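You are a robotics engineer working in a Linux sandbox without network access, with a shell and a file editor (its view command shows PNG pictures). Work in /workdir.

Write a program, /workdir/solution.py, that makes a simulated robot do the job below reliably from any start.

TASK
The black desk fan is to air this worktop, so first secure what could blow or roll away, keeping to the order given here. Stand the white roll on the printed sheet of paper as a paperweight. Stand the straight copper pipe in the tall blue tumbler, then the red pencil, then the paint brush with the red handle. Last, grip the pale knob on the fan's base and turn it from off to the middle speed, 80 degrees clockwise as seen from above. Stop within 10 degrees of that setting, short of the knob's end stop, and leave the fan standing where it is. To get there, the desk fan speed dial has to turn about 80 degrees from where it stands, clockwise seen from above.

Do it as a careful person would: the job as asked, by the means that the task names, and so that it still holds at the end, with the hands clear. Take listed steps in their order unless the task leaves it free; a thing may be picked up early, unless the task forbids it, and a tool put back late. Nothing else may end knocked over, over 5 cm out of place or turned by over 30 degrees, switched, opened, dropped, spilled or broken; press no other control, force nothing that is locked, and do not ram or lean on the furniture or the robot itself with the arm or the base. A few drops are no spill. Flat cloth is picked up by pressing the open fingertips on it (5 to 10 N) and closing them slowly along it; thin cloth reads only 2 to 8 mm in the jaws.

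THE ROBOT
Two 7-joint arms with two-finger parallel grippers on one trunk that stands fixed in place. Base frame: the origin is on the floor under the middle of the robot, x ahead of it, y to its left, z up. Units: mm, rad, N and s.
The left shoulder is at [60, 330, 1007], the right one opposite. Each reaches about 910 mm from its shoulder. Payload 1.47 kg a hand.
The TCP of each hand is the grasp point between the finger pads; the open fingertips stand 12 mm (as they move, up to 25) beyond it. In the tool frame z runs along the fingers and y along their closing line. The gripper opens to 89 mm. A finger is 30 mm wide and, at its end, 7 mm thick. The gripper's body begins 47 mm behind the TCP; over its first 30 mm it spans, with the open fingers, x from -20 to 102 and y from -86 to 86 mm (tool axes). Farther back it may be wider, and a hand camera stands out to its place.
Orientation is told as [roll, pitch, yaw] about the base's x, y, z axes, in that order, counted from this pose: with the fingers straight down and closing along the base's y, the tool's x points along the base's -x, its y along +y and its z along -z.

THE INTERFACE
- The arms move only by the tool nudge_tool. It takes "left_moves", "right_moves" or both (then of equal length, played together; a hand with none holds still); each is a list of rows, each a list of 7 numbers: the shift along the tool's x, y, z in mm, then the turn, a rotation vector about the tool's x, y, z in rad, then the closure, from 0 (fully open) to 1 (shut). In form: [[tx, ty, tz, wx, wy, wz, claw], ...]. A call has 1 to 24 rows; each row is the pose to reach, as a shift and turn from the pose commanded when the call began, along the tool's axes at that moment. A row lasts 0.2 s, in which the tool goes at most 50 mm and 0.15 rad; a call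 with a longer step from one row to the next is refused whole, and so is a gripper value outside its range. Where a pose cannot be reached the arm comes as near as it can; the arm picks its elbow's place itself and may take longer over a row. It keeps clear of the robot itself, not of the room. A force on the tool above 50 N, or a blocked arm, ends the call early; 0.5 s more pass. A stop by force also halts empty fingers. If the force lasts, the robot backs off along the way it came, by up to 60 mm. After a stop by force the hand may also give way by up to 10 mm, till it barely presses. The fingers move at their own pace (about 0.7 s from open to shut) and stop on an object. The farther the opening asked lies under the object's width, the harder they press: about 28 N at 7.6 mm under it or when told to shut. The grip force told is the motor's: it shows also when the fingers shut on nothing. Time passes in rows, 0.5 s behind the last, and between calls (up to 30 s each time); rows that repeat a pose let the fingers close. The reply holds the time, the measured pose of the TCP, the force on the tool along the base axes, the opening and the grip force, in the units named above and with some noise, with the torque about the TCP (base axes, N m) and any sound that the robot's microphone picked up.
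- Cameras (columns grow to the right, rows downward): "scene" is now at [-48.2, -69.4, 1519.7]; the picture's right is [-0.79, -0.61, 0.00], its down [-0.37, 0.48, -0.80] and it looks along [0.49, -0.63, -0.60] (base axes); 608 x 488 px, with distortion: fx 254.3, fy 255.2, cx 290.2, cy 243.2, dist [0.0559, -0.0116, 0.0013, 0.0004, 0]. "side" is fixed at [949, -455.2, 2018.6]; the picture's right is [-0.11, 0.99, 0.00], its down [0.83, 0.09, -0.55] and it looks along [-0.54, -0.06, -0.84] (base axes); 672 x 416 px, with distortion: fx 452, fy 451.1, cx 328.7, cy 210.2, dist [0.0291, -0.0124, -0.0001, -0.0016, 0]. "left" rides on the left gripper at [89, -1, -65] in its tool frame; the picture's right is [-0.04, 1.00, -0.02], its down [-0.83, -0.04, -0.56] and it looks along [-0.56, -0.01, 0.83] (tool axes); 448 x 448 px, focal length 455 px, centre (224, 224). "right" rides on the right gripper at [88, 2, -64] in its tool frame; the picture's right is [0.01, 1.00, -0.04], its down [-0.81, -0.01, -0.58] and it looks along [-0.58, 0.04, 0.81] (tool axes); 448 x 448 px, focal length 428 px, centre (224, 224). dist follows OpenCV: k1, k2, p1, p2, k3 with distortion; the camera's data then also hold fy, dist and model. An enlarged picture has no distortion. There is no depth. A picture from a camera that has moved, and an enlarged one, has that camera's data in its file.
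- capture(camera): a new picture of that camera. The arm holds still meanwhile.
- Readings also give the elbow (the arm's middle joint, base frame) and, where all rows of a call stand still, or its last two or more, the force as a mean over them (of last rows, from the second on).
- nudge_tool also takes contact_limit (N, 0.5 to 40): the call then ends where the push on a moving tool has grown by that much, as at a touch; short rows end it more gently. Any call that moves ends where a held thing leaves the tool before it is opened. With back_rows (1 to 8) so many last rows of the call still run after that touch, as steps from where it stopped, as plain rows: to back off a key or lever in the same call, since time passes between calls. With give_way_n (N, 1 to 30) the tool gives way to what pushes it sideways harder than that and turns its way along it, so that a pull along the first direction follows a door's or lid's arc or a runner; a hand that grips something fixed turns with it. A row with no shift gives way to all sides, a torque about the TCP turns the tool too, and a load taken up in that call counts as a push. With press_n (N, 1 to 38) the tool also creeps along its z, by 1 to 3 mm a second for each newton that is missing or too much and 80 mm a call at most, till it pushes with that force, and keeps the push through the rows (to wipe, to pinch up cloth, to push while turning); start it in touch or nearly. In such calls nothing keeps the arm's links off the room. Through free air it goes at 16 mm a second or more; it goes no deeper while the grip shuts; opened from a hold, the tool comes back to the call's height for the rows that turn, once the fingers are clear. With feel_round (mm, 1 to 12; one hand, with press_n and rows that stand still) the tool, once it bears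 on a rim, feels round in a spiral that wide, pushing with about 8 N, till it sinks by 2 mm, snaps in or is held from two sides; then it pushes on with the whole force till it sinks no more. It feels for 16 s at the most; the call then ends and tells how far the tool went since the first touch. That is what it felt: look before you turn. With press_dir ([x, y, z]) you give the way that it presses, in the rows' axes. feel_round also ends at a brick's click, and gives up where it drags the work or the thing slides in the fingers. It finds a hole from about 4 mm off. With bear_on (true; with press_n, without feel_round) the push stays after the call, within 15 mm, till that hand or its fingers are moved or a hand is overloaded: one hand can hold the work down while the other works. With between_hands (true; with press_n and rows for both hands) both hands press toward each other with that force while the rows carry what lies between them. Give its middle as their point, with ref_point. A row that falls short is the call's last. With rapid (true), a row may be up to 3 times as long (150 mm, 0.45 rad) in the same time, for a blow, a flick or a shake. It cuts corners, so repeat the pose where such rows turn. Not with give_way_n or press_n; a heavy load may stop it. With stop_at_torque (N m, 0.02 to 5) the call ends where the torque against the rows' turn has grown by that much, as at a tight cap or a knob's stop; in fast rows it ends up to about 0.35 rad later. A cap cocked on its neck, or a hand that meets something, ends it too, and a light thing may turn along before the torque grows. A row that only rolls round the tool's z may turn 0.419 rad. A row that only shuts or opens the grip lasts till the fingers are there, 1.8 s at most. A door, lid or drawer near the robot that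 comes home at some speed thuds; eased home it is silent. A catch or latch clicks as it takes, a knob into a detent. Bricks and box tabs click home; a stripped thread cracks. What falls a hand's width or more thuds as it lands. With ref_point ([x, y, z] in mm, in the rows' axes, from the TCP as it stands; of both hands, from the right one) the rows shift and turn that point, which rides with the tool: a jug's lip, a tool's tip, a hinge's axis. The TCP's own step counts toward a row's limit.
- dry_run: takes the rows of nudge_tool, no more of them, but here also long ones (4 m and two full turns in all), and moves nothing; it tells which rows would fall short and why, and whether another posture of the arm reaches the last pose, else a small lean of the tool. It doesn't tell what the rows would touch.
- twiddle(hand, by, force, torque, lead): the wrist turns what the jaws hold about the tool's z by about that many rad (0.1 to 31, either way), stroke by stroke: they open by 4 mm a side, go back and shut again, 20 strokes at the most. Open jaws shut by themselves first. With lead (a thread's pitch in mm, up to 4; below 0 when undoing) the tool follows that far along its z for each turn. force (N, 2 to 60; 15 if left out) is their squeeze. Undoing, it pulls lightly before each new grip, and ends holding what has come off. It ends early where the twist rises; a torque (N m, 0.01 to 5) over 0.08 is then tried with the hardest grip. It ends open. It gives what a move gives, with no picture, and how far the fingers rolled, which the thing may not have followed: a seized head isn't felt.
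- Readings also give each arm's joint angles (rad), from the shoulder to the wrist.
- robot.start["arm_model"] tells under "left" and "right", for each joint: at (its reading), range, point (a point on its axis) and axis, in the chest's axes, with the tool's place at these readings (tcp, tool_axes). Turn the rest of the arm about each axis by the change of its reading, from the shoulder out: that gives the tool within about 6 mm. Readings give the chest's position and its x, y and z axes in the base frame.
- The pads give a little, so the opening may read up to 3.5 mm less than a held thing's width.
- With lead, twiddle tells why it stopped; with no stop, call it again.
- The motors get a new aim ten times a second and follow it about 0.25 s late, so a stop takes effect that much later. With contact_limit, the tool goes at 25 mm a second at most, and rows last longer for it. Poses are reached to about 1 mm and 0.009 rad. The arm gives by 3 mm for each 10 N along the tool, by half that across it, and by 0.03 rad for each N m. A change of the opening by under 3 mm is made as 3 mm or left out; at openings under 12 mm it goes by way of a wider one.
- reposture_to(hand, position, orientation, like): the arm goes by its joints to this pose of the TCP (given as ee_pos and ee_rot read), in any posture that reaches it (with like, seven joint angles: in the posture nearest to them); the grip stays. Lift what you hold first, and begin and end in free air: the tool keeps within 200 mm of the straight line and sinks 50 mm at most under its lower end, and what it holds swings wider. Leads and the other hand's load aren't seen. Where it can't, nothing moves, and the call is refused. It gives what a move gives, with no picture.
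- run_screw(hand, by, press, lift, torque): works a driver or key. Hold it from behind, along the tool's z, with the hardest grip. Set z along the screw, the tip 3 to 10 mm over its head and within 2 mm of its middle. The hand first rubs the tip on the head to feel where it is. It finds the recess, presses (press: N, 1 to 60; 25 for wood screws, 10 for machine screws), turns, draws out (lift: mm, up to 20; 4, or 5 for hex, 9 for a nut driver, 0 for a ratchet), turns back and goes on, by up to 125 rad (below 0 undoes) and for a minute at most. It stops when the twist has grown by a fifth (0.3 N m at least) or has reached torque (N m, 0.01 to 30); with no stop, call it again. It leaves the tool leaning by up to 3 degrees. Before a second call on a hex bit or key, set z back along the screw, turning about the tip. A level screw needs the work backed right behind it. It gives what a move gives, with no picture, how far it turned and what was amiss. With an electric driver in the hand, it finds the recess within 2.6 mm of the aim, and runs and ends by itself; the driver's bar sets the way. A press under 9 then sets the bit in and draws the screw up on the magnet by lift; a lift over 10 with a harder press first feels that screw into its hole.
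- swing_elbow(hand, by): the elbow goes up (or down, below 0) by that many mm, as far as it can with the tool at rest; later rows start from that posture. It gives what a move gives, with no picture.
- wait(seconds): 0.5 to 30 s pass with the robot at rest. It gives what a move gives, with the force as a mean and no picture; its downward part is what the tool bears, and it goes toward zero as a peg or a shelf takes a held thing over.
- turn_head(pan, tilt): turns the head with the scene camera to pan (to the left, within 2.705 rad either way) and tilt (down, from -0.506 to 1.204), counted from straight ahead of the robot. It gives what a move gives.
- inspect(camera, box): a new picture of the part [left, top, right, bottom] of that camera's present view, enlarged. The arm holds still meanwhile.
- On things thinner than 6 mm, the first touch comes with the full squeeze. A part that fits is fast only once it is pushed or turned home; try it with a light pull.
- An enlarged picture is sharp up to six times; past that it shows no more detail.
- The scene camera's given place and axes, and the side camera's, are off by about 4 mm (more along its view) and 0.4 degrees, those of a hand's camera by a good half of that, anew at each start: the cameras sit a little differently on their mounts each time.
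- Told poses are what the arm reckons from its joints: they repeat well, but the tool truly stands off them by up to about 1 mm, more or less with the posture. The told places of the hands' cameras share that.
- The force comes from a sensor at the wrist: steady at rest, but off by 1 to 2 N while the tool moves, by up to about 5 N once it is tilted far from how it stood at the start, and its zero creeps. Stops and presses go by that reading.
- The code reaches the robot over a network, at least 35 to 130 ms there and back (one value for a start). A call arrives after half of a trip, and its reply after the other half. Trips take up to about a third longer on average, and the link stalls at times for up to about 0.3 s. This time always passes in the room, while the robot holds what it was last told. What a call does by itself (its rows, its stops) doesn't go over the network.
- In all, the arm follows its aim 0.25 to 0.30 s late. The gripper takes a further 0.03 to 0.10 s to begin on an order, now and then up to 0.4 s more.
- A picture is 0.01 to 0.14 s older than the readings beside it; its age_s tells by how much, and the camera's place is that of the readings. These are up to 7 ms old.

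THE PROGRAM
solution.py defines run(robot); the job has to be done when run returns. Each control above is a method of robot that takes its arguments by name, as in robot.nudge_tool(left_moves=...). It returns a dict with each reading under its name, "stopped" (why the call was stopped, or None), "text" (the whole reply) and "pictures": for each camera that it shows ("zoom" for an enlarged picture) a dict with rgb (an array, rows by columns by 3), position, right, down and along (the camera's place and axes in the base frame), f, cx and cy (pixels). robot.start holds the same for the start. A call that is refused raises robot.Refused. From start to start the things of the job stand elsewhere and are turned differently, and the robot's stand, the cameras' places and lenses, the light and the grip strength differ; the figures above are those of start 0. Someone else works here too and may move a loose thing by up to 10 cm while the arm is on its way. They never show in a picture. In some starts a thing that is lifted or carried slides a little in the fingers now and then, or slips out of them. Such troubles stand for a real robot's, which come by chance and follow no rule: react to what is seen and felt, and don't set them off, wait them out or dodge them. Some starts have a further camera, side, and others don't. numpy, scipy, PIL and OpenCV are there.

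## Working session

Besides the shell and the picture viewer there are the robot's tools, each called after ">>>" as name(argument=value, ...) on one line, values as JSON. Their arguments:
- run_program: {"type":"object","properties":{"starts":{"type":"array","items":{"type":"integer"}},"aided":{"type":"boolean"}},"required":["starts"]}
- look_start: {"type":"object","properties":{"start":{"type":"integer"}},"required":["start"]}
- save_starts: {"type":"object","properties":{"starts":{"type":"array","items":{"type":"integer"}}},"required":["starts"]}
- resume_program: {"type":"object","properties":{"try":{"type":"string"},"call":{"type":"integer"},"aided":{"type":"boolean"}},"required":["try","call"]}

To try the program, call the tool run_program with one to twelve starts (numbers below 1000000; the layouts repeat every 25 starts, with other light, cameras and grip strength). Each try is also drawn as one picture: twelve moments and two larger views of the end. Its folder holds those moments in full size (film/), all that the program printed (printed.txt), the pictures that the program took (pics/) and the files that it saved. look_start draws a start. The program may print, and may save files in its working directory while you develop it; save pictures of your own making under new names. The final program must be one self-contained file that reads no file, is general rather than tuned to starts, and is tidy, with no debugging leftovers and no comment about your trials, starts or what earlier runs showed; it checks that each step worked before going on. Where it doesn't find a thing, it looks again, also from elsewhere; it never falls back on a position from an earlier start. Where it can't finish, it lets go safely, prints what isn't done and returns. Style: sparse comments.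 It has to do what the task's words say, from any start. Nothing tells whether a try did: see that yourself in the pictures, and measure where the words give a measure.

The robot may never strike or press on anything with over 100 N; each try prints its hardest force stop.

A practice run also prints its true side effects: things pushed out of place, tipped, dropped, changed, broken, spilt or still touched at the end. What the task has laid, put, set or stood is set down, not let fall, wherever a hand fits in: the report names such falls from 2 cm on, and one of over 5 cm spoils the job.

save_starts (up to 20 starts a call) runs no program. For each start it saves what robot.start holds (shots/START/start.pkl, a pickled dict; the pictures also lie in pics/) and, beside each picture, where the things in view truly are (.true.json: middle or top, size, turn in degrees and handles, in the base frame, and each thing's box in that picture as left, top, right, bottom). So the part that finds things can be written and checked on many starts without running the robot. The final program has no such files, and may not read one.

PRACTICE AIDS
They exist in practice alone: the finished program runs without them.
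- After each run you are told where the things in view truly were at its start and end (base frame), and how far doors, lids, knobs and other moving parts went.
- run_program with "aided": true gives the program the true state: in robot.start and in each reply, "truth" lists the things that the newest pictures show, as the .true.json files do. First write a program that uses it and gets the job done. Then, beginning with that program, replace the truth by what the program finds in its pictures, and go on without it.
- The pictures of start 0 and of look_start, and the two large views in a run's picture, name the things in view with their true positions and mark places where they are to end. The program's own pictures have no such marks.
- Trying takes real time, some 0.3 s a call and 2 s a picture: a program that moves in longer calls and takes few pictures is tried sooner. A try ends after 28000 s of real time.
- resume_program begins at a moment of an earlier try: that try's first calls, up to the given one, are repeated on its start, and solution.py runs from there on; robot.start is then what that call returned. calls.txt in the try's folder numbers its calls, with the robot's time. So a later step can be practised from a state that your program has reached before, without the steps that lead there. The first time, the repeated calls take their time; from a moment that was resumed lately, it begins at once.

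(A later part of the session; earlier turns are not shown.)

```bash
cd /workdir && cat src/f_vision.py
```

```text
# ---------------------------------------------------------------- finding things in pictures

COLOUR = {"roll": "white", "sheet": "white", "tumbler": "blue", "pipe": "copper", "pencil": "red", "brush": "red"}
COLOURED_SHARE = {"pipe": 1.0, "pencil": 0.84, "brush": 0.57}
ROLL_HOLE = 0.44


@dataclass
class Sighting:
    thing: Thing
    misfit: float


def colour_mask(picture, colour):
    """Colours are judged against the worktop's grey."""
    shades = cv2.GaussianBlur(picture.rgb.astype(np.float32), (0, 0), 0.8) / picture.grey
    r, g, b = np.moveaxis(shades, -1, 0)
    most, least = shades.max(-1), shades.min(-1)
    saturation, hue = (most - least) / (most + 0.05), (g - b) / (r - least + 1e-3)
    warm = (r == most) & (r > 0.4)
    masks = {"white": (least > 1.5) & (saturation < 0.2),
             "blue": b - np.maximum(r, g) > 0.08 * (b + 0.05),
             "copper": warm & (saturation > 0.3) & (hue > 0.2) & (hue < 0.65),
             "red": warm & (saturation > 0.33) & (hue > -0.35) & (hue <= 0.2)}
    return (masks[colour] & (picture.hidden == 0)).astype(np.uint8)


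def disc(radius):
    return cv2.getStructuringElement(cv2.MORPH_ELLIPSE, (2 * max(1, round(radius)) + 1,) * 2)


def blobs(picture, mask, least=25):
    """For each larger patch of the mask: its pixels, and whether it is wholly in view."""
    blind = cv2.dilate(picture.hidden, disc(2), borderType=cv2.BORDER_CONSTANT, borderValue=1)
    outlines = cv2.findContours(mask, cv2.RETR_EXTERNAL, cv2.CHAIN_APPROX_SIMPLE)[0]
    for outline in sorted(outlines, key=cv2.contourArea)[-8:]:
        patch = cv2.drawContours(np.zeros_like(mask), [outline], 0, 1, -1)
        if patch.sum() >= least:
            yield np.argwhere(patch)[:, ::-1], not (patch & blind).any()


def fit_rod(picture, name, pixels, level):
    size = np.array(USUAL_SIZE[name], float)
    points = picture.on_level(pixels, level + 0.6 * size[2])
    centre = points.mean(0)
    axis = np.linalg.eigh(np.cov(points.T))[1][:, 2]
    along, across = (points - centre) @ axis, (points - centre) @ np.cross(UP, axis)
    low, high = np.percentile(along, [0.5, 99.5])
    centre += axis * (low + high) / 2
    size[:2], misfit = ((high - low) / COLOURED_SHARE[name], across.std() * 12 ** 0.5 - 2), 0.0
    if name == "brush":
        parts = np.array_split(across[np.argsort(along)], 8)
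        widths = np.array([np.ptp(part) for part in parts]) + 3 * picture.depth(centre) / picture.f
        axis, size[1] = axis * (1 if widths[0] > widths[-1] else -1), max(widths[[0, -1]])
        centre -= axis * (size[0] - high + low) / 2
        misfit = max(0, widths[1:-1].min() / size[1] - 0.55) / 0.25
    return Thing(name, None, size).at([*centre[:2], level], bearing(axis)), misfit


def fit_sheet(picture, name, pixels, level, behind=0):
    points = picture.on_level(cv2.convexHull(pixels.astype(np.int32))[:, 0], level)
    centre, sides, angle = cv2.minAreaRect(points[:, :2].astype(np.float32))
    sheet = Thing(name, None, np.array([max(sides), min(sides), 0.5]))
    sheet = sheet.at([*centre, level], rad(angle if sides[0] > sides[1] else angle + 90))
    return sheet, abs(1 - len(pixels) / max((picture.cover(sheet.corners()) > behind).sum(), 1)) / 0.15


def fit_cylinder(picture, name, pixels, level, lying=None):
    """Match the reach of the outline in all directions. For a cylinder on its side, lying is a guess at its bearing."""
    directions = heading(np.linspace(0, 2 * np.pi, 36, endpoint=False))[:, :2].T
    reach = (pixels @ directions).max(0)
    width, _, height = USUAL_SIZE[name]
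    guess = picture.on_level(pixels.mean(0)[None], level + height / 2)[0]
    scale = picture.depth(guess) / picture.f

    def model(p):
        pose = pose_of([p[0], p[1], level])
        if lying is not None:
            axes = turn(UP * (bearing(-guess) + wrapped(p[4] - bearing(-guess), np.pi))) @ turn([0, np.pi / 2, 0])
            pose = pose @ pose_of(p[2] / 2 * UP, axes) @ pose_of(-p[3] / 2 * UP)
        return Thing(name, pose, p[[2, 2, 3]])

    def misses(p):
        return np.r_[((picture.project(model(p).corners()) @ directions).max(0) - reach) * scale,
                     (p[2] - width) / 10, (p[3] - p[2] * height / width) / 3]

    fit = least_squares(misses, [*guess[:2], width, height] + [lying] * (lying is not None), loss="soft_l1", max_nfev=20)
    filled = len(pixels) / max(picture.cover(model(fit.x).corners()).sum(), 1)
    return model(fit.x), max(np.abs(fit.fun).mean() / 2.5, (1 - filled) / 0.25)


def fit_roll(picture, name, pixels, level):
    """Its outline can be much the same standing or lying; the hole tells which."""
    white, fits = colour_mask(picture, "white"), []
    for lying in (None, 0.0, 1.0, 2.0):
        roll, misfit = fit_cylinder(picture, name, pixels, level, lying)
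        facing = unit(picture.eye - roll.middle) @ roll.pose[:3, 2]
        hole = picture.cover(apply(roll.pose, 8 * heading(np.arange(7.0)) + UP * roll.size[2] * (facing > 0)))
        fits.append((roll, misfit + (abs(facing) > 0.45 and (hole & white).sum() > 0.5 * hole.sum())))
        if fits[0][1] < 0.4:
            break
    return min(fits, key=lambda fit: fit[1])


def fit_hole(picture, name, pixels, level):
    """A standing roll from its hole alone, for when its outline merges with the sheet's."""
    usual, drop = np.array(USUAL_SIZE[name]), picture.eye[2] - level
    short, long = 4 * np.sqrt(np.abs(np.linalg.eigvalsh(np.cov(picture.on_level(pixels, level)[:, :2].T)))) + 0.01
    height = 1 / (1 / drop + ROLL_HOLE * usual[0] / usual[2] / long)
    centre = picture.on_level(pixels, level + height).mean(0)
    roll = Thing(name, pose_of(centre - height * UP), usual * height / usual[2])
    top = Thing(name, pose_of(centre), roll.size * [1, 1, 0])
    return roll, max(0.8, (1 - short / long) / 0.3, (1 - shown_share(picture, top)) / 0.05)


def filled_mask(picture, name):
    """Print, holes and the tumbler's dim inside are filled in."""
    mask = cv2.morphologyEx(colour_mask(picture, COLOUR[name]), cv2.MORPH_CLOSE, disc(1))
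    for outline in cv2.findContours(mask, cv2.RETR_EXTERNAL, cv2.CHAIN_APPROX_SIMPLE)[0]:
        cv2.drawContours(mask, [cv2.convexHull(outline) if name == "tumbler" else outline], 0, 1, -1)
    return mask


def shown_share(picture, thing):
    """The share of the thing's place in the picture that has its colour."""
    length, width, height = thing.size
    if thing.name in RODS:
        coloured = length * COLOURED_SHARE[thing.name]
        middle = pose_of([(length - coloured) / 2 * (thing.name == "brush"), 0, 0])
        thing = Thing(thing.name, thing.pose @ middle, np.array([coloured, min(width, 12), height]))
    place = picture.cover(thing.corners()) > picture.hidden
    near = cv2.dilate(filled_mask(picture, thing.name), disc(5 * picture.f / norm(picture.eye - thing.middle)))
    return near[place].mean() if place.any() else 0.0


def sightings(picture, name, world):
    """What may be the named thing, the likeliest first. A misfit under 1 is a sure sighting."""
    mask, usual = colour_mask(picture, COLOUR[name]), np.array(USUAL_SIZE[name])
    per_mm = picture.f / max(picture.eye[2] - world.level, 200)
    if name in RODS:
        clues = [(cv2.morphologyEx(mask, cv2.MORPH_CLOSE, disc(3 * per_mm)), fit_rod)]
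    else:
        filled = filled_mask(picture, name)
        fit = {"sheet": fit_sheet, "tumbler": fit_cylinder, "roll": fit_roll}[name]
        if name == "sheet" and "roll" in world.things and picture.shows(world.things["roll"].middle):
            behind = cv2.dilate(picture.cover(world.things["roll"].corners()), disc(5 * per_mm))
            filled, fit = filled & (1 - behind), partial(fit_sheet, behind=behind)
        clues = [(cv2.morphologyEx(filled, cv2.MORPH_OPEN, disc(7 * per_mm)), fit)]
        if name == "roll":
            clues.append((cv2.morphologyEx(filled & (1 - mask), cv2.MORPH_OPEN, disc(4 * per_mm)), fit_hole))
    found = []
    for mask, fit in clues:
        for pixels, whole in blobs(picture, mask):
            if picture.rays(pixels)[:, 2].max() > -0.15:
                continue
            thing, misfit = fit(picture, name, pixels, world.level)
            if world.inland(thing.foot) > -120 and world.reach(thing.foot) < 1020:
                misfit = max(misfit, (np.abs(thing.size - usual) / (0.12 * usual + 5)).max())
                found.append(Sighting(thing, misfit + (0 if whole else 1)))
    return sorted(found, key=lambda sighting: sighting.misfit)


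def mouth_view(picture, tumbler):
    """The colours that show in the tumbler's mouth, on a grid that is the same for each picture."""
    grid = np.array([[x, y, 1] for x, y in product(np.linspace(-0.36, 0.36, 19), repeat=2) if np.hypot(x, y) < 0.37])
    columns, rows = picture.project(tumbler.foot + grid * tumbler.size).T
    shades = np.log(cv2.GaussianBlur(picture.rgb.astype(np.float32), (0, 0), 3) / picture.grey + 0.1)
    colours = np.array([ndimage.map_coordinates(shades[..., k], [rows, columns], order=1) for k in range(3)]).T
    return colours - colours.mean()


def differ(view, other):
    return np.percentile(norm(view - other), 95) > 0.3


def knob_outline(picture, knob):
    ring = heading(np.linspace(0, 2 * np.pi, 40))
    parts = np.r_[0.5 * ring, 0.475 * ring + 0.42 * UP], np.array(list(product((-0.46, 0.46), (-0.12, 0.12), (0.42, 0.81))))
    drum, ridge = [picture.cover(apply(knob.pose, part * knob.size[0])) for part in parts]
    return drum | ridge


def edge_flux(picture, blur):
    """Summed over a patch, this gives how much of the patch's outline runs along an edge from dark to pale."""
    shades = np.sqrt(picture.rgb.mean(2, np.float32))
    slopes = np.array([ndimage.gaussian_filter(shades, blur, order) * blur for order in ((1, 0), (0, 1))])
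    down, right = slopes / (np.hypot(*slopes) + 0.4)
    return -np.float32(np.gradient(down, axis=0) + np.gradient(right, axis=1))


def fit_knob(picture, fan):
    """Match the outline of the knob and its ridge, anywhere in the picture."""
    per_mm = picture.f / picture.depth(fan.foot)

    def match(flux, scale, twist):
        scaled = replace(fan, size=fan.size * scale).at(fan.foot, fan.yaw + twist)
        knob = knob_of(scaled)
        outline = knob_outline(picture, knob)
        left, top, width, height = cv2.boundingRect(outline)
        if not width:
            return -np.inf, fan
        scores = cv2.matchTemplate(flux, np.float32(outline[top:top + height, left:left + width]), cv2.TM_CCORR)
        _, score, _, corner = cv2.minMaxLoc(scores)
        foot = picture.on_level([picture.project(knob.foot) + corner - [left, top]], knob.foot[2])[0]
        return score / (1.6 * (width + height)), scaled.at([*foot[:2], fan.foot[2]], scaled.yaw)

    for blur, growth, twists in ((0.9, 0.05, range(-90, 90, 12)), (0.5, 0.02, range(-90, 90, 6)), (0.3, 0.008, range(-7, 8))):
        flux = edge_flux(picture, max(blur * per_mm, 0.8))
        score, fan = max((match(flux, 1 + growth * k, twist) for k in range(-2, 3) for twist in rad(twists)),
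                         key=lambda result: result[0])
    return Sighting(knob_of(fan), max((1 - score) / 0.45, abs(fan.size[2] / 400 - 1) / 0.2))


def fit_fan(points, level):
    """The fan is the tallest thing on the worktop."""
    heights = points[:, 2] - level
    high = points[(heights > 320) & (heights < 480)]
    if len(high) < 100:
        return None
    some = high[::len(high) // 300 + 1]
    crown = some[np.argmax((norm(some[:, None] - some) < 90).sum(1))]
    height = np.percentile(high[norm(high - crown) < 130, 2], 97) - level
    near = np.unique(np.round(points[(norm((points - crown)[:, :2]) < 190) & (heights > 215)] / 10), axis=0) * 10

    def model(p):
        return Thing("fan", None, np.full(3, p[3])).at([p[0], p[1], level] + 0.07 * p[3] * heading(p[2]), p[2])

    fits = [least_squares(lambda p: model(p).distance(near) + 4, [*crown[:2], yaw, height], loss="cauchy", f_scale=8,
                          x_scale=[10, 10, 0.1, 10], max_nfev=25) for yaw in np.arange(8) * np.pi / 4]
    return model(min(fits, key=lambda fit: fit.cost).x)


def chart(world, triples):
    """Fill the world from the survey's pictures."""
    clouds = [cloud_of(triple) for triple in triples]
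    points = np.concatenate([points for points, _ in clouds])
    near = norm(points[:, :2]) < 1450
    counts, edges = np.histogram(points[near, 2], np.arange(600, 1200, 5))
    world.level = edges[np.argmax(ndimage.gaussian_filter1d(counts, 2))] + 2.5
    plain = []
    for cloud, colours in clouds:
        flat = np.abs(cloud[:, 2] - world.level) < 20
        shades = colours / np.median(colours[flat] if flat.any() else [[1, 1, 1]], 0)
        plain.append(((shades > 0.55) & (shades < 1.5)).all(1))
    kept = near & (points[:, 2] > world.level - 30)
    world.worktop = Worktop(world.level, points[kept], np.concatenate(plain)[kept])
    pictures = [picture for triple in triples for picture in triple[::2]]
    pictures = [picture for picture in pictures if picture.balance(world)]
    for name in USUAL_SIZE:
        found = sorted((s for picture in pictures for s in sightings(picture, name, world)), key=lambda s: s.misfit)
        world.leads[name] = found
        if found and found[0].misfit < 2:
            world.things[name] = found[0].thing
    fan = fit_fan(points[kept & (world.inland(points) > 0)], world.level)
    if fan:
        world.things.update(fan=fan, knob=knob_of(fan))
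    world.worktop.discount(world.things.values())
```

```bash
cd /workdir && cat src/g_plan.py src/h_look.py; cat dev/x_log.py dev/show.py
```

```text
# ---------------------------------------------------------------- choosing grips and places

PAD = np.array([[x, 0, -z] for x in np.linspace(-15, 15, 31) for z in range(37)], float)
HOVER = 40.0
RELAY_COST = 3.0
FALL_COST = 0.05


@dataclass
class Grip:
    """The tool's pose in the held thing's frame. Jaws set on with a skew swing the thing into line as they close."""
    pose: np.ndarray
    width: float
    cost: float
    along: float = 0.0
    skew: float = 0.0

    def on(self, pose):
        return pose @ turned_about(self.pose, np.array([self.along, 0, 0]), UP * self.skew)


@dataclass
class Pick:
    arm: Arm
    grip: Grip
    posture: np.ndarray
    cost: float
    relay: np.ndarray = None


@dataclass
class Seat:
    """Where a rod is let go: the tool's pose and the rod's lower end, in the tumbler's frame."""
    pose: np.ndarray
    end: np.ndarray


def opening_for(thing, skew=0.0):
    return min(FULL_GAP, thing.size[1] + 26 + 20 * abs(skew))


def release_gap(rod):
    return rod.size[1] + (20 if rod.name == "brush" else 6)


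def lowest_corner(axes, gap):
    """The height of the pads' lowest corner, counted from the TCP."""
    return ((PAD + tip_length(gap) * UP) @ axes[2]).min()


def low_grip(axes, width, height, along=0.0):
    """The pose in which the pads just reach the ground and bear on a low thing at along."""
    pad, lowest = (PAD + tip_length(width) * UP) @ axes.T, lowest_corner(axes, width)
    x, y, _ = pad[pad[:, 2] < lowest + height].mean(0)
    return pose_of([along - x, -y, -lowest], axes)


def grips_for(thing, skews=(0,)):
    length, width, height = thing.size
    grips = []
    if thing.name == "roll":
        for azimuth, tilt, camera_up in product(range(0, 360 if thing.upright else 1, 15), range(0, 81, 20), (False, True)):
            axes = tool_axes(rad(azimuth), rad(tilt), camera_up)
            grips.append(Grip(pose_of((height - 24) * UP - 3 * axes[:, 2], axes), width, (tilt / 80) ** 2))
        return grips
    if thing.name == "brush":
        places = [(-0.3, width, 0), (-0.19, width, 0), (-0.42, width, 2), (0.12, 0.4 * width, 0), (0.36, 0.6 * width, 1)]
    else:
        places = [(share, width, 0) for share in (-0.38, -0.2, 0, 0.2, 0.38)]
    for (share, width, cost), tilt, camera_up in product(places, range(-60, 61, 15), (False, True)):
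        pose = low_grip(tool_axes(0.0, rad(tilt), camera_up), width, height, share * length)
        grips += [Grip(pose, width, cost + (tilt / 60) ** 4, share * length, rad(skew)) for skew in skews]
    return grips


def pick_way(goal):
    """From the grip straight up, then back to where the hand's camera sees the place."""
    return [goal] + [shifted(goal, HOVER * UP - back * goal[:3, 2]) for back in (0, 25, 50, 75)]


def placing_way(goal):
    """Covers the empty hand's way out, and ends over the place."""
    way = pick_way(goal)
    return way[::-1] + way[1:2]


def pick_costs(arm, thing, poses, grips):
    ways = [pick_way(grip.on(pose)) for pose in poses for grip in grips]
    costs, postures = arm.track(ways, opening_for(thing, grips[0].skew), [thing.name], tries=8)
    costs = costs.reshape(len(poses), -1) + [grip.cost for grip in grips]
    return costs, postures.reshape(len(poses), -1, 7)


def sheet_places(world, roll):
    """Poses for the roll on the sheet, and their costs."""
    offsets = np.array([[0, 0, 0], [-25, 0, 0], [25, 0, 0], [-50, 0, 0], [50, 0, 0], [0, -20, 0], [0, 20, 0]])
    feet = apply(world.things["sheet"].pose, offsets)
    costs = norm(offsets) / 12 + np.maximum(0, roll.size[0] / 2 + 8 - world.distance(feet, ["roll"]))
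    return [pose_of(foot, turn(UP * yaw)) for foot in feet for yaw in rad(range(0, 360, 30))], np.repeat(costs, 12)


def spare_places(body, thing):
    """Poses on bare worktop where the thing could be put down for a new grip."""
    world = body.world
    spots = world.spots(45, [thing.name])
    spots = spots[world.reach(spots) < 780]
    if not len(spots):
        return []
    laid = [thing.at(spot, body.rng.uniform(0, 2 * np.pi)) for spot in body.rng.choice(spots, 400)]
    return [other.pose for other in laid if world.spare(other.balls()[:, :3], [thing.name]).min() > 35][:90]


def seat_offsets(rod, tumbler):
    """Places for the rod off the tumbler's axis, beginning opposite the hand."""
    radius = tumbler.size[1] * (0.09 if rod.name == "brush" else 0.21)
    return np.r_[radius * heading(rad(range(180, 540, 45))), np.zeros((1, 3))]


def seat_for(arm, rod, grip, offset):
    """The deepest seat at that offset at which the hand stays clear of the tumbler. The brush goes handle first."""
    tumbler = replace(arm.world.things["tumbler"], pose=np.eye(4))
    flip = turn(UP * np.pi * (rod.name != "brush" and grip.along > 0))
    upright = pose_of(offset, turn([0, np.pi / 2, 0])) @ pose_of(-rod.size * [1, 0, 1] / 2, flip) @ grip.pose
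    balls, heights = hand_balls(release_gap(rod), arm.camera), np.arange(tumbler.size[2] + 80, 9, -2.0)
    clear = (tumbler.distance(apply(upright, balls[:, :3]) + heights[:, None, None] * UP) - balls[:, 3]).min(1) > 3
    lift = heights[max(np.cumprod(clear).sum() - 1, 0)] * UP
    return Seat(shifted(upright, lift), offset + lift)


def highest_release(rod, tumbler):
    """With its lower end no higher than this, the rod's middle lies well under the rim."""
    return tumbler.size[2] - rod.size[0] / 2 - 15


def seat_cost(seat, rod, tumbler):
    return FALL_COST * seat.end[2] if seat.end[2] < highest_release(rod, tumbler) else np.inf


def seat_way(seat, tumbler, yaw):
    """From the seat up, over to the tumbler's axis, and out of its mouth."""
    rim = tumbler.size[2]
    ends = [*np.linspace(seat.end, [*seat.end[:2], rim - 38], 3), (rim - 15) * UP, (rim + 30) * UP]
    return [pose_of(tumbler.foot, turn(UP * yaw)) @ shifted(seat.pose, end - seat.end) for end in ends]


def goal_cost(arm, thing, grip):
    if thing.name == "roll":
        places, costs = sheet_places(arm.world, thing)
        return (arm.track([pick_way(place @ grip.pose) for place in places], FULL_GAP, ["roll"], tries=8)[0] + costs).min()
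    tumbler = arm.world.things["tumbler"]
    seat = seat_for(arm, thing, grip, seat_offsets(thing, tumbler)[0])
    cost = seat_cost(seat, thing, tumbler)
    if np.isinf(cost):
        return cost
    ways = [seat_way(seat, tumbler, yaw) for yaw in rad(range(0, 360, 20))]
    return cost + arm.track(ways, release_gap(thing), [thing.name, "tumbler"], tries=8)[0].min()


def goal_costs(arm, thing, grips):
    """Grips that differ only by a turn about the upright share their cost."""
    keys = [tuple(np.round([*grip.pose[2], grip.pose[:3, 3] @ grip.pose[:3, 2], grip.pose[:3, 3] @ grip.pose[:3, 0]], 2))
            for grip in grips]
    costs = {key: goal_cost(arm, thing, grip) for key, grip in dict(zip(keys, grips)).items()}
    return np.array([costs[key] for key in keys])


def best_pick(body, thing, grips):
    """The grip that gets the thing to its goal, or else to a place from where another one does."""
    picking = {arm: [part[0] for part in pick_costs(arm, thing, [thing.pose], grips)] for arm in body.arms}
    ending = {arm: goal_costs(arm, thing, grips) for arm in body.arms}
    picks = [Pick(arm, grip, posture, cost) for arm in body.arms
             for grip, posture, cost in zip(grips, picking[arm][1], picking[arm][0] + ending[arm])]
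    best = min(picks, key=lambda pick: pick.cost)
    own, square = np.array([grip.cost for grip in grips]), [replace(grip, skew=0.0) for grip in grips]
    places = spare_places(body, thing)
    if not places or best.cost < min((costs + own).min() for costs in ending.values()) + RELAY_COST:
        return best
    onward = np.full(len(places), np.inf)
    for arm in body.arms:
        chosen = np.argsort(ending[arm] + own)[:5]
        costs = pick_costs(arm, thing, places, [square[k] for k in chosen])[0]
        onward = np.minimum(onward, (costs + ending[arm][chosen]).min(1))
    for arm in body.arms:
        chosen = np.argsort(picking[arm][0])[:4]
        costs = pick_costs(arm, thing, places, [square[k] for k in chosen])[0] + picking[arm][0][chosen]
        costs = costs / 2 + onward[:, None] + RELAY_COST
        place, k = np.unravel_index(np.argmin(costs), costs.shape)
        if costs[place, k] < best.cost:
            best = Pick(arm, grips[chosen[k]], picking[arm][1][chosen[k]], costs[place, k], places[place])
    return best


def plan_pick(body, thing):
    for skews in [(0,), (-25, 25), (-50, 50)] if thing.name in RODS else [(0,)]:
        pick = best_pick(body, thing, grips_for(thing, skews))
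        if np.isfinite(pick.cost):
            return pick
    raise Trouble(f"no arm can take the {thing.name} to its place")


def off_knob(pose):
    return shifted(pose, 10 * UP - 50 * pose[:3, 2])


def knob_ways(knob, angle):
    """Ways back from the end of a clockwise stroke to its start, each with a step away at both ends."""
    width, _, height = knob.size
    ways = []
    for tilt, camera_up, azimuth in product(range(45, 86, 10), (False, True), range(0, 360, 10)):
        grip = shifted(low_grip(tool_axes(rad(azimuth), rad(tilt), camera_up), width, height / 2), knob.foot + 3 * UP)
        arc = [turned_about(grip, knob.foot, -UP * part) for part in np.linspace(angle, 0, 7)]
        ways.append([off_knob(arc[0]), *arc, off_knob(grip)])
    return ways
# ---------------------------------------------------------------- looking for things

# The camera's distance, and its elevations in degrees from the best to the worst.
VIEWS = {"roll": (340, (58, 72, 45)), "sheet": (430, (70, 55, 45)), "tumbler": (330, (88, 78, 62, 48)),
         "knob": (240, (40, 32, 48)), "wide": (520, (75, 60, 45, 35)), **{rod: (340, (75, 60, 45)) for rod in RODS}}
MOST_LOOKS = 30


def survey_triple(body, azimuth):
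    """Three pictures from high over the worktop, a little apart."""
    target = TRUNK_BALLS[0, :3] * [1, 1, 0] + 880 * heading(azimuth) + 1060 * UP
    arm = min(body.arms, key=lambda arm: norm(target - arm.chain.shoulder))
    away = (target - arm.chain.shoulder) * [1, 1, 0]
    out, across = unit(away), np.cross(UP, unit(away))
    stands = product(np.clip(norm(away) - 430, 210, 320) + np.array([0, -40, 40, 80]), (640, 610))
    ways = [[arm.aim(camera_pose(arm.chain.shoulder + reach * out + height * UP + shift, target))
             for shift in (-35 * across, 55 * out + 10 * UP, 35 * across)] for reach, height in stands] * 3
    way = ways[body.approach({arm: ways}, FULL_GAP, extras=0.3 * (np.arange(len(ways)) % 8))[1]]
    pictures = [arm.picture()]
    for pose in way[1::-1]:
        arm.move(pose)
        pictures.append(arm.picture())
    return pictures


def survey(body):
    """Chart the worktop that the head faces, sweeping wider till the fan shows."""
    pan, triples = body.readings["head pan, tilt"][0], []
    for sweep in ((30, 10, -10, -30), (-50, 0, 50), (75, -75)):
        for offset in sweep:
            with suppress(NoWay):
                triples.append(survey_triple(body, pan + rad(offset)))
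        if triples:
            chart(body.world, triples)
        if "fan" in body.world.things:
            return
    raise Trouble("the worktop with the fan is nowhere to be seen")


def feel_level(body):
    """Touch a bare spot with the fingertips for the worktop's exact height."""
    world, gap = body.world, 40.0
    spots = world.spots(35)
    if not len(spots):
        raise Trouble("no bare spot on the worktop")
    spots = body.rng.choice(spots, 150)
    grips = [low_grip(tool_axes(azimuth, rad(20), True), gap, 1) for azimuth in body.rng.uniform(0, 2 * np.pi, 150)]
    ways = [placing_way(shifted(grip, spot)) for grip, spot in zip(grips, spots)]
    arm, k = body.approach(dict.fromkeys(body.arms, ways), gap, extras=-np.minimum(world.spare(spots), 70) / 20)
    with arm.leaving_by(ways[k][-1]):
        error = arm.lower(ways[k][-2], 25)
    if abs(error) > 23:
        raise Trouble("the worktop was not felt where it was seen")
    world.level += error
    for thing in world.things.values():
        thing.pose = shifted(thing.pose, error * UP)


def face(arms, target, view, skip, dislike):
    """Point a hand's camera at the target along a clear line of sight; dislike gives a cost for each camera pose."""
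    body, (distance, elevations) = arms[0].body, VIEWS[view]
    cameras, extras = [], []
    for (rank, up), around in product(enumerate(rad(elevations)), rad(range(0, 360, 20))):
        sight = np.cos(up) * heading(around) + np.sin(up) * UP
        clear = body.world.distance(target + np.linspace(40, distance, 25)[:, None] * sight, skip).min()
        for roll in (0, np.pi):
            cameras.append(camera_pose(target + distance * sight, target, roll))
            extras.append(0.7 * rank + 4 * np.clip(1 - clear / 60, 0, 2) ** 2 + dislike(cameras[-1]))
    return body.approach({arm: [[arm.aim(camera)] for camera in cameras] for arm in arms}, FULL_GAP, extras=extras)[0]


def spot(arm, name, close=True):
    """Take a picture; returns it and what may be the named thing in it."""
    if name == "knob":
        picture = arm.picture(zoom=2 if close else 1)
        return picture, [fit_knob(picture, arm.world.things["fan"])]
    picture = arm.picture()
    note_moves(arm.world, picture)
    return picture, sightings(picture, name, arm.world)


def sure(found):
    return bool(found) and found[0].misfit < 1


def calibrate(arm, picture, thing):
    """Seen with the camera turned about, a thing seems to shift by twice the mount's error. Returns it corrected."""
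    with suppress(NoWay):
        face([arm], thing.middle, thing.name, [thing.name], lambda camera: 6 * camera[:3, 0] @ picture.axes[:, 0])
        again, found = spot(arm, thing.name)
        if sure(found) and norm(found[0].thing.middle - thing.middle) < 25:
            first, second = [p.axes[:, :2] - np.outer(p.axes[:, 2], p.axes[2, :2]) / p.axes[2, 2] for p in (picture, again)]
            shift = found[0].thing.middle - thing.middle
            arm.mount_error = np.linalg.lstsq(np.r_[first - second, 0.4 * np.eye(2)], np.r_[shift, 0, 0], rcond=None)[0]
            return replace(thing, pose=shifted(thing.pose, first @ arm.mount_error))
    return thing


def sweep_targets(world, origin):
    """Points spread over the part of the worktop that the arms reach, the nearest to origin first."""
    points = world.worktop.points[::3, ::3].reshape(-1, 3)
    points, targets = points[(world.reach(points) < 900) & (world.inland(points) > 30)], []
    for point in sorted(points, key=lambda point: norm(point - origin)):
        if all(norm(point - target) > 260 for target in targets):
            targets.append(point)
    return targets


def note_moves(world, picture):
    """Keep track of the things that stand in the arms' way."""
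    for name in set(ROUND) & set(world.things):
        for sighting in sightings(picture, name, world)[:1]:
            if sighting.misfit < 0.75 and 20 < norm(sighting.thing.middle - world.things[name].middle) < 160:
                world.things[name] = sighting.thing


def find(body, name, pictures=None):
    """Look closely where the thing was last seen, from two sides, then all over, following up what looks like it.

    The pictures are added to the given list, and taken from elsewhere than those already in it.
    """
    world, pictures = body.world, [] if pictures is None else pictures
    last = world.things.get(name, world.things["fan"]).middle
    visited = [last] * (name in world.things)
    agenda = [(place, name) for place in visited * 2]

    def follow_up(found, at):
        for sighting in found[:8]:
            if sighting.misfit < 4 and all(norm(sighting.thing.middle - place) > 30 for place in visited):
                visited.append(sighting.thing.middle)
                agenda.insert(at if sighting.misfit < 2.5 else at + 2, (visited[-1], name))
                at += 1

    def repetition(camera):
        return sum(6 * max(0, 1 - norm(camera[:3, 3] - picture.eye) / 180) for picture in pictures)

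    follow_up(world.leads.pop(name, []), len(agenda))
    agenda += [(target, "wide") for target in sweep_targets(world, last) * 2]
    for _ in range(MOST_LOOKS):
        if not agenda:
            break
        target, view = agenda.pop(0)
        with suppress(NoWay):
            arm = face(body.arms, target, view, [name, "contents"], repetition)
            picture, found = spot(arm, name, view == name)
            pictures.append(picture)
            if view == name and sure(found):
                thing = found[0].thing if arm.mount_error is not None else calibrate(arm, picture, found[0].thing)
                world.things[name] = thing
                world.worktop.discount([thing])
                return thing
            follow_up(found, 0)
    raise Missing(f"the {name} is nowhere to be seen")
import pickle, traceback, time
LOG=[]; TRUTH={}; TEXT=[]
np.set_printoptions(precision=1,suppress=True,linewidth=200)
def note(*a): TEXT.append(' '.join(str(x) for x in a))
def stack(): return '>'.join(f.name for f in traceback.extract_stack()[:-2] if f.filename==stack.__code__.co_filename and f.name not in('run','wrapper','picture','call','line','follow','_run','<lambda>','attempt','persist','weigh_sheet_down','stand_in_tumbler','get_ready','set_knob','approach','go','travel'))
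_picture=Arm.picture
def picture(self,zoom=1):
    p=_picture(self,zoom); rd=self.body.readings
    LOG.append((self.side,dict({k:v for k,v in rd.items() if k not in('pictures','arm_model')},tag=CUR[0]+' '+stack().replace('>spot','').split('>')[-1]),dict(rd['pictures'][self.side if zoom==1 else 'zoom'],position=p.eye),p.hidden))
    note('   PIC',len(LOG)-1,self.side,LOG[-1][1]['tag']); return p
Arm.picture=picture
_call=Body.call
def call(self,control,**a):
    try: r=_call(self,control,**a)
    except Trouble as e: note('   REFUSED',stack(),str(e)[:150]); raise
    TRUTH.update({t['name']:t for t in r.get('truth',[])}); N[0]+=1
    if control not in('capture','inspect'):
        s=a.get('hand') or ('left' if 'left_moves' in a else 'right'); A=np.array
        note(f"  {N[0]} t{r['t']}",control[:5],s[0],stack(),A(r[s+'_ee_pos']),'F',A(r[s+'_force']),'M',np.round(r[s+'_moment'],2).tolist(),'g',r[s+'_finger_gap'],('STOP '+str(r['stopped'])[:90]) if r['stopped'] else '',r.get('heard') or '')
    return r
Body.call=call
CUR=['']; N=[0]
def traced(name,show=lambda a,r:''):
    f=globals()[name]
    def wrapper(*a,**k):
        names=[x for x in a if isinstance(x,str)]; old=CUR[0]
        if names: CUR[0]=names[0]
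        t=time.process_time()
        try: r=f(*a,**k)
        except Exception as e: note('!!',name,names,type(e).__name__,e); raise
        finally: CUR[0]=old
        note('==',name,names,show(a,r),f'cpu{time.process_time()-t:.0f}'); return r
    globals()[name]=wrapper
def sh_thing(t): return f'{t.foot} yaw {np.degrees(t.yaw):.0f} {t.size} {"" if t.upright else "LYING"}'
traced('find',lambda a,r:sh_thing(r))
traced('plan_pick',lambda a,p:f"{p.arm.side} tilt {np.degrees(np.arccos(-p.grip.pose[2,2])):.0f} {'u' if p.grip.pose[2,0]>0 else 'd'} along {p.grip.along:.0f} skew {p.grip.skew:.1f} cost {p.cost:.1f} {'RELAY' if p.relay is not None else ''}")
traced('feel_level',lambda a,r:a[0].world.level)
traced('survey',lambda a,r:f'{a[0].world.level} '+' | '.join(n+' '+sh_thing(t) for n,t in a[0].world.things.items()))
traced('insert',lambda a,r:r); traced('grasp'); traced('set_down'); traced('stroke',lambda a,r:f'{np.degrees(a[1]):.1f} -> {np.degrees(r):.1f}'); traced('free_hands')
_spot=spot
def spot(arm,name,close=True):
    p,f=_spot(arm,name,close); TEXT[-1]+=f" {'' if close else 'wide'} el{np.degrees(np.arcsin(-p.axes[2,2])):.0f} "+str([round(float(x.misfit),1) for x in f[:3]]); return p,f
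_differ=differ
def differ(a,b): note('== differ',np.round(np.percentile(norm(a-b),[50,95]),2).tolist()); return _differ(a,b)
_share=shown_share
def shown_share(p,t):
    r=_share(p,t)
    if t.size[2]>0: note('== share',t.name,round(float(r),2))
    return r
traced('calibrate',lambda a,r:f'{a[0].side} {a[0].mount_error}')
_persist=Job.persist
def persist(self,step):
    def wrapper():
        try: return step()
        except Trouble as e: note('TROUBLE',type(e).__name__,e); WORLDS.append((N[0],plain(self.world))); raise
    return _persist(self,wrapper)
Job.persist=persist; WORLDS=[]
def plain(w): return w.level,{n:(t.pose.copy(),t.size.copy()) for n,t in w.things.items()}
def run(robot):
    job=Job(robot)
    try: job.run()
    except Exception: note(traceback.format_exc()); raise
    finally:
        WORLDS.append((N[0],plain(job.world)))
        pickle.dump((dict(robot.start),LOG,WORLDS),open('log.pkl','wb')); open('log.txt','w').write('\n'.join(TEXT)+'\n')
# show.py OUT cols cell run:tagprefix[:k] ...
from common import *
from PIL import Image, ImageDraw
out,cols,cell=sys.argv[1],int(sys.argv[2]),int(sys.argv[3]); ims=[]
for a in sys.argv[4:]:
    run,tag,*k=a.split(':'); st,P,T=survey_log(f'/workdir/runs/{run}/log.pkl')
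    Q=[(i,p) for i,p in enumerate(P) if (str(i) in tag.split(',') if tag[0].isdigit() else p.rd['tag'].startswith(tag))]
    if k: Q=[Q[int(j)] for j in k[0].split(",") if int(j)<len(Q)]
    for i,p in Q:
        im=Image.fromarray(p.rgb).resize((cell,cell),Image.LANCZOS); ImageDraw.Draw(im).text((3,3),f'{run} #{i} {p.rd["tag"]}',fill=(255,255,0)); ims.append(im)
W=Image.new('RGB',(cols*cell,-(-len(ims)//cols)*cell))
for i,im in enumerate(ims): W.paste(im,(i%cols*cell,i//cols*cell))
W.save(out)
```

```bash
cd /workdir && grep -v '^  [0-9]' runs/016_start213/log.txt | cut -c1-220; echo; grep -n 'stroke' runs/016_start213/log.txt | cut -c1-200
```

```text
== free_hands []  cpu0
   PIC 0 right  survey_triple
   PIC 1 right  survey_triple
   PIC 2 right  survey_triple
   PIC 3 right  survey_triple
   PIC 4 right  survey_triple
   PIC 5 right  survey_triple
   PIC 6 right  survey_triple
   PIC 7 right  survey_triple
   PIC 8 right  survey_triple
   PIC 9 right  survey_triple
   PIC 10 right  survey_triple
   PIC 11 right  survey_triple
== survey [] 857.5 roll [ 750.7 -805.1  857.5] yaw 0 [72.7 72.7 97.1]  | sheet [ 387.2 -829.3  857.5] yaw 67 [201.2 143.2   0.5]  | tumbler [ 426.6 -662.   857.5] yaw 0 [ 70.9  70.9 173.5]  | pipe [ 700.3 -664.5  857.5] 
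== feel_level [] 858.3215928820415 cpu0
== free_hands []  cpu0
   PIC 12 right sheet find  el70 [0.3, 4.9, 5.1]
   PIC 13 right sheet calibrate  el55 [0.6, 5.5, 7.0]
== calibrate [] right [ 1.  -1.1] cpu1
== find ['sheet'] [ 387.1 -832.4  858.3] yaw 67 [198.7 140.5   0.5]  cpu2
   PIC 14 right roll find  el58 [0.1, 0.8, 7.5]
== find ['roll'] [ 752.4 -808.9  858.3] yaw 0 [71.1 71.1 95.6]  cpu1
== plan_pick [] right tilt 40 u along 0 skew 0.0 cost 0.8  cpu1
   PIC 15 right  grasp
== share roll 1.0
== grasp []  cpu0
== set_down []  cpu0
   PIC 16 right roll find  el58 [0.8, 3.1, 4.5]
== find ['roll'] [ 385.8 -831.6  858.3] yaw 0 [70.5 70.5 95.3]  cpu1
   PIC 17 right sheet find  el45 [2.6, 4.4, 4.9]
   PIC 18 right sheet find  el45 [0.4]
== find ['sheet'] [ 387.4 -832.1  858.3] yaw 67 [198.7 140.3   0.5]  cpu1
== free_hands []  cpu0
   PIC 19 right tumbler find  el88 [0.3]
== find ['tumbler'] [ 426.5 -665.2  858.3] yaw 0 [ 69.7  69.7 171.9]  cpu1
   PIC 20 right pipe find  el75 [0.3, 5.6]
== find ['pipe'] [ 702.4 -666.   858.3] yaw -93 [113.7  12.4  14. ]  cpu0
== plan_pick [] right tilt 45 u along -43 skew 0.0 cost 4.1  cpu2
   PIC 21 right  grasp
== share pipe 1.0
== grasp []  cpu0
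   PIC 22 right  insert
== share tumbler 0.97
== insert [] [-11.2  -9.4  71.9] cpu1
   PIC 23 right tumbler find  el88 [0.3]
== find ['tumbler'] [ 426.7 -664.9  858.3] yaw 0 [ 69.8  69.8 172.1]  cpu1
== differ [0.79, 1.2]
== free_hands []  cpu0
   PIC 24 right tumbler find  el88 [0.3]
== find ['tumbler'] [ 426.8 -664.8  858.3] yaw 0 [ 69.7  69.7 171.9]  cpu1
   PIC 25 right pencil find  el75 [0.2]
== find ['pencil'] [ 611.4 -621.1  858.3] yaw 125 [122.4  13.2   7. ]  cpu1
== plan_pick [] right tilt 45 u along 47 skew 0.0 cost 4.1  cpu2
   PIC 26 right  grasp
== share pencil 1.0
== grasp []  cpu0
   REFUSED insert>swing>swing reposture_to was refused: it found no way there; nothing moved
   REFUSED insert>swing>swing>swing reposture_to was refused: it found no way there; nothing moved
   PIC 27 right  insert
== share tumbler 1.0
== insert [] [ 7.3 12.7 65.9] cpu1
   PIC 28 right tumbler find  el88 [0.3]
== find ['tumbler'] [ 425.9 -665.2  858.3] yaw 0 [ 69.8  69.8 172.1]  cpu1
== differ [0.34, 1.15]
== free_hands []  cpu0
   PIC 29 right tumbler find  el88 [0.3]
== find ['tumbler'] [ 426.1 -665.3  858.3] yaw 0 [ 69.8  69.8 172.1]  cpu1
   PIC 30 right brush find  el75 [0.4]
== find ['brush'] [ 636.9 -898.4  858.3] yaw 81 [208.5  47.6  17. ]  cpu1
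== plan_pick [] right tilt 45 u along 25 skew 0.0 cost 5.3 RELAY cpu4
   PIC 31 right  grasp
== share brush 1.0
== grasp []  cpu0
== set_down []  cpu0
   PIC 32 right brush find  el75 [0.3]
== find ['brush'] [ 549.3 -782.8  858.3] yaw 70 [210.5  48.7  17. ]  cpu1
== plan_pick [] right tilt 15 u along -63 skew 0.0 cost 1.5  cpu3
   PIC 33 right  grasp
== share brush 0.97
== grasp []  cpu0
   REFUSED insert>swing reposture_to was refused: it found no way there; nothing moved
   PIC 34 right  insert
== share tumbler 0.72
== insert [] [ 5.7 -2.7 24.1] cpu1
   PIC 35 right tumbler find  el88 [0.8]
== find ['tumbler'] [ 431.1 -663.8  858.3] yaw 0 [ 68.7  68.7 169.3]  cpu1
== differ [0.65, 1.34]
== free_hands []  cpu0
   PIC 36 right knob find  el40 [0.4]
== find ['knob'] [  76.9 -577.3  892. ] yaw 111 [29.8 29.8 24.1]  cpu9
   PIC 37 right knob find  el40 [0.8]
== find ['knob'] [  74.4 -578.9  891.3] yaw 112 [29.2 29.2 23.7]  cpu5
== stroke [] 80.0 -> 26.8 cpu8
== stroke [] 53.2 -> 26.4 cpu3
== stroke [] 26.8 -> 26.8 cpu1
   PIC 38 right knob find wide el75 [1.1]
   PIC 39 right knob find  el40 [inf]
   PIC 40 right knob find wide el75 [1.3]
   PIC 41 right knob find  el40 [inf]
   PIC 42 right knob find wide el75 [1.1]
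   PIC 43 right knob find  el40 [inf]
   PIC 44 right knob find wide el75 [inf]
   PIC 45 right knob find wide el75 [inf]
   PIC 46 right knob find wide el75 [inf]
   PIC 47 right knob find wide el75 [inf]
   PIC 48 right knob find wide el75 [inf]
   PIC 49 right knob find wide el75 [inf]
   PIC 50 right knob find wide el75 [inf]
   PIC 51 right knob find wide el75 [inf]
   PIC 52 right knob find wide el75 [inf]
   PIC 53 left knob find wide el60 [0.5]
   PIC 54 right knob find wide el75 [0.5]
   PIC 55 right knob find wide el45 [inf]
   PIC 56 right knob find wide el75 [1.3]
   PIC 57 right knob find  el40 [inf]
   PIC 58 right knob find wide el45 [inf]
   PIC 59 right knob find wide el45 [inf]
   PIC 60 right knob find wide el45 [inf]
   PIC 61 right knob find wide el45 [inf]
   PIC 62 right knob find wide el75 [inf]
   PIC 63 right knob find wide el35 [inf]
   PIC 64 right knob find wide el60 [inf]
!! find ['knob'] Missing the knob is nowhere to be seen
TROUBLE Missing the knob is nowhere to be seen
== free_hands []  cpu0

219:  165 t331.7 nudge r stroke>approach_knob>jaws [ 167.9 -489.5  965.3] F [ 0.2 -0.4  0.6] M [0.05, -0.06, -0.08] g 48.8  
220:  166 t339.2 repos r stroke>approach_knob>swing>swing [ 529.  -584.9 1190.1] F [-0.2 -0.3  0. ] M [0.05, -0.03, 0.05] g 48.8  
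221:  167 t342.1 repos r stroke>approach_knob>swing>swing [ 310.6 -661.3 1720.9] F [ 0.2 -0.1  0.5] M [0.08, 0.03, 0.01] g 48.8  
222:  168 t344.0 repos r stroke>approach_knob>swing>swing [ -38.1 -965.5 1298.5] F [ 0.1 -0.8  0.7] M [0.12, 0.01, -0.01] g 48.8  
223:  169 t346.2 repos r stroke>approach_knob>swing>swing [-373.6 -558.5 1149.4] F [ 0.3 -0.5  0.6] M [0.05, -0.05, -0.07] g 48.8  
224:  170 t348.0 repos r stroke>approach_knob>swing [  32.6 -553.4  959.3] F [-0.3  0.1  0. ] M [0.02, -0.04, 0.02] g 48.8  
225:  171 t351.1 nudge r stroke>feel [  68.5 -573.1  920.9] F [-0.6  0.1  0.4] M [0.05, -0.01, 0.04] g 48.8  
226:  172 t352.7 nudge r stroke>jaws [  68.2 -572.9  920.9] F [-2.2  2.9  0.3] M [0.06, -0.01, 0.08] g 29.2  
227:  173 t355.1 nudge r stroke [  71.3 -569.8  920.8] F [-2.6  3.4  0.6] M [0.14, -0.03, 0.03] g 29.2  
228:  174 t356.5 nudge r stroke>jaws [  72.1 -570.5  921.1] F [-0.2  0.   0.4] M [0.06, -0.01, 0.03] g 49.1  
229:  175 t358.0 nudge r stroke [  48.7 -536.6  959.3] F [ 0.  -0.2  0.1] M [0.04, -0.01, 0.03] g 49.1  
230:== stroke [] 80.0 -> 26.8 cpu8
231:  176 t362.4 repos r stroke>approach_knob>swing [   2.9 -519.9  933.2] F [0.  0.1 0.2] M [0.05, -0.01, 0.02] g 49.1  
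232:  177 t364.0 repos r stroke>approach_knob>swing [   7.9 -508.8 1001.8] F [-0.3  0.1  0. ] M [0.04, -0.02, 0.03] g 49.1  
233:  178 t366.2 repos r stroke>approach_knob>swing [  48.9 -545.6  967.7] F [-0.3  0.   0.4] M [0.06, -0.03, 0.05] g 49.1  
234:  179 t369.2 nudge r stroke>feel [  71.5 -573.   922.3] F [-0.5  0.2  0.4] M [0.02, -0.04, 0.05] g 49.1  
235:  180 t370.9 nudge r stroke>jaws [  72.  -572.5  922.4] F [1.6 1.6 1. ] M [0.08, -0.06, 0.08] g 29.6  
236:  181 t373.1 nudge r stroke [  74.7 -570.8  922.1] F [0.4 5.1 1.1] M [0.17, -0.12, 0.03] g 29.6  
237:  182 t375.4 nudge r stroke>jaws [  74.7 -570.8  922.1] F [-0.4 -0.2  0.5] M [0.06, -0.04, 0.06] g 49.1  click
238:  183 t376.9 nudge r stroke [  65.7 -537.2  967.1] F [-0.2  0.   0.2] M [0.04, -0.03, 0.03] g 49.1  
239:== stroke [] 53.2 -> 26.4 cpu3
240:  184 t379.4 repos r stroke>approach_knob>swing [ -39.7 -554.5  971.5] F [-0.2  0.   0.6] M [0.07, -0.03, 0.04] g 49.1  
241:  185 t380.7 repos r stroke>approach_knob>swing [  48.8 -546.1  967.2] F [-0.3  0.   0.4] M [0.05, -0.02, 0.03] g 49.1  
242:  186 t383.8 nudge r stroke>feel [  71.9 -572.2  922.6] F [-0.5  0.1  0.4] M [0.04, -0.04, 0.05] g 49.1  
243:  187 t385.4 nudge r stroke>jaws [  71.6 -572.2  922.9] F [-0.1  0.1  0.2] M [-0.04, -0.07, 0.05] g 29.6  
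244:  188 t387.7 nudge r stroke [  74.6 -570.6  922.5] F [-0.1  3.8  1.7] M [0.02, -0.17, 0.08] g 29.6  
245:  189 t389.1 nudge r stroke>jaws [  74.2 -571.2  922.7] F [-0.2 -0.2  0.5] M [0.07, -0.02, 0.03] g 49.1  
246:  190 t390.6 nudge r stroke [  65.9 -536.8  968.8] F [-0.5 -0.2  0.6] M [0.07, -0.05, 0.06] g 49.1  
247:== stroke [] 26.8 -> 26.8 cpu1
```

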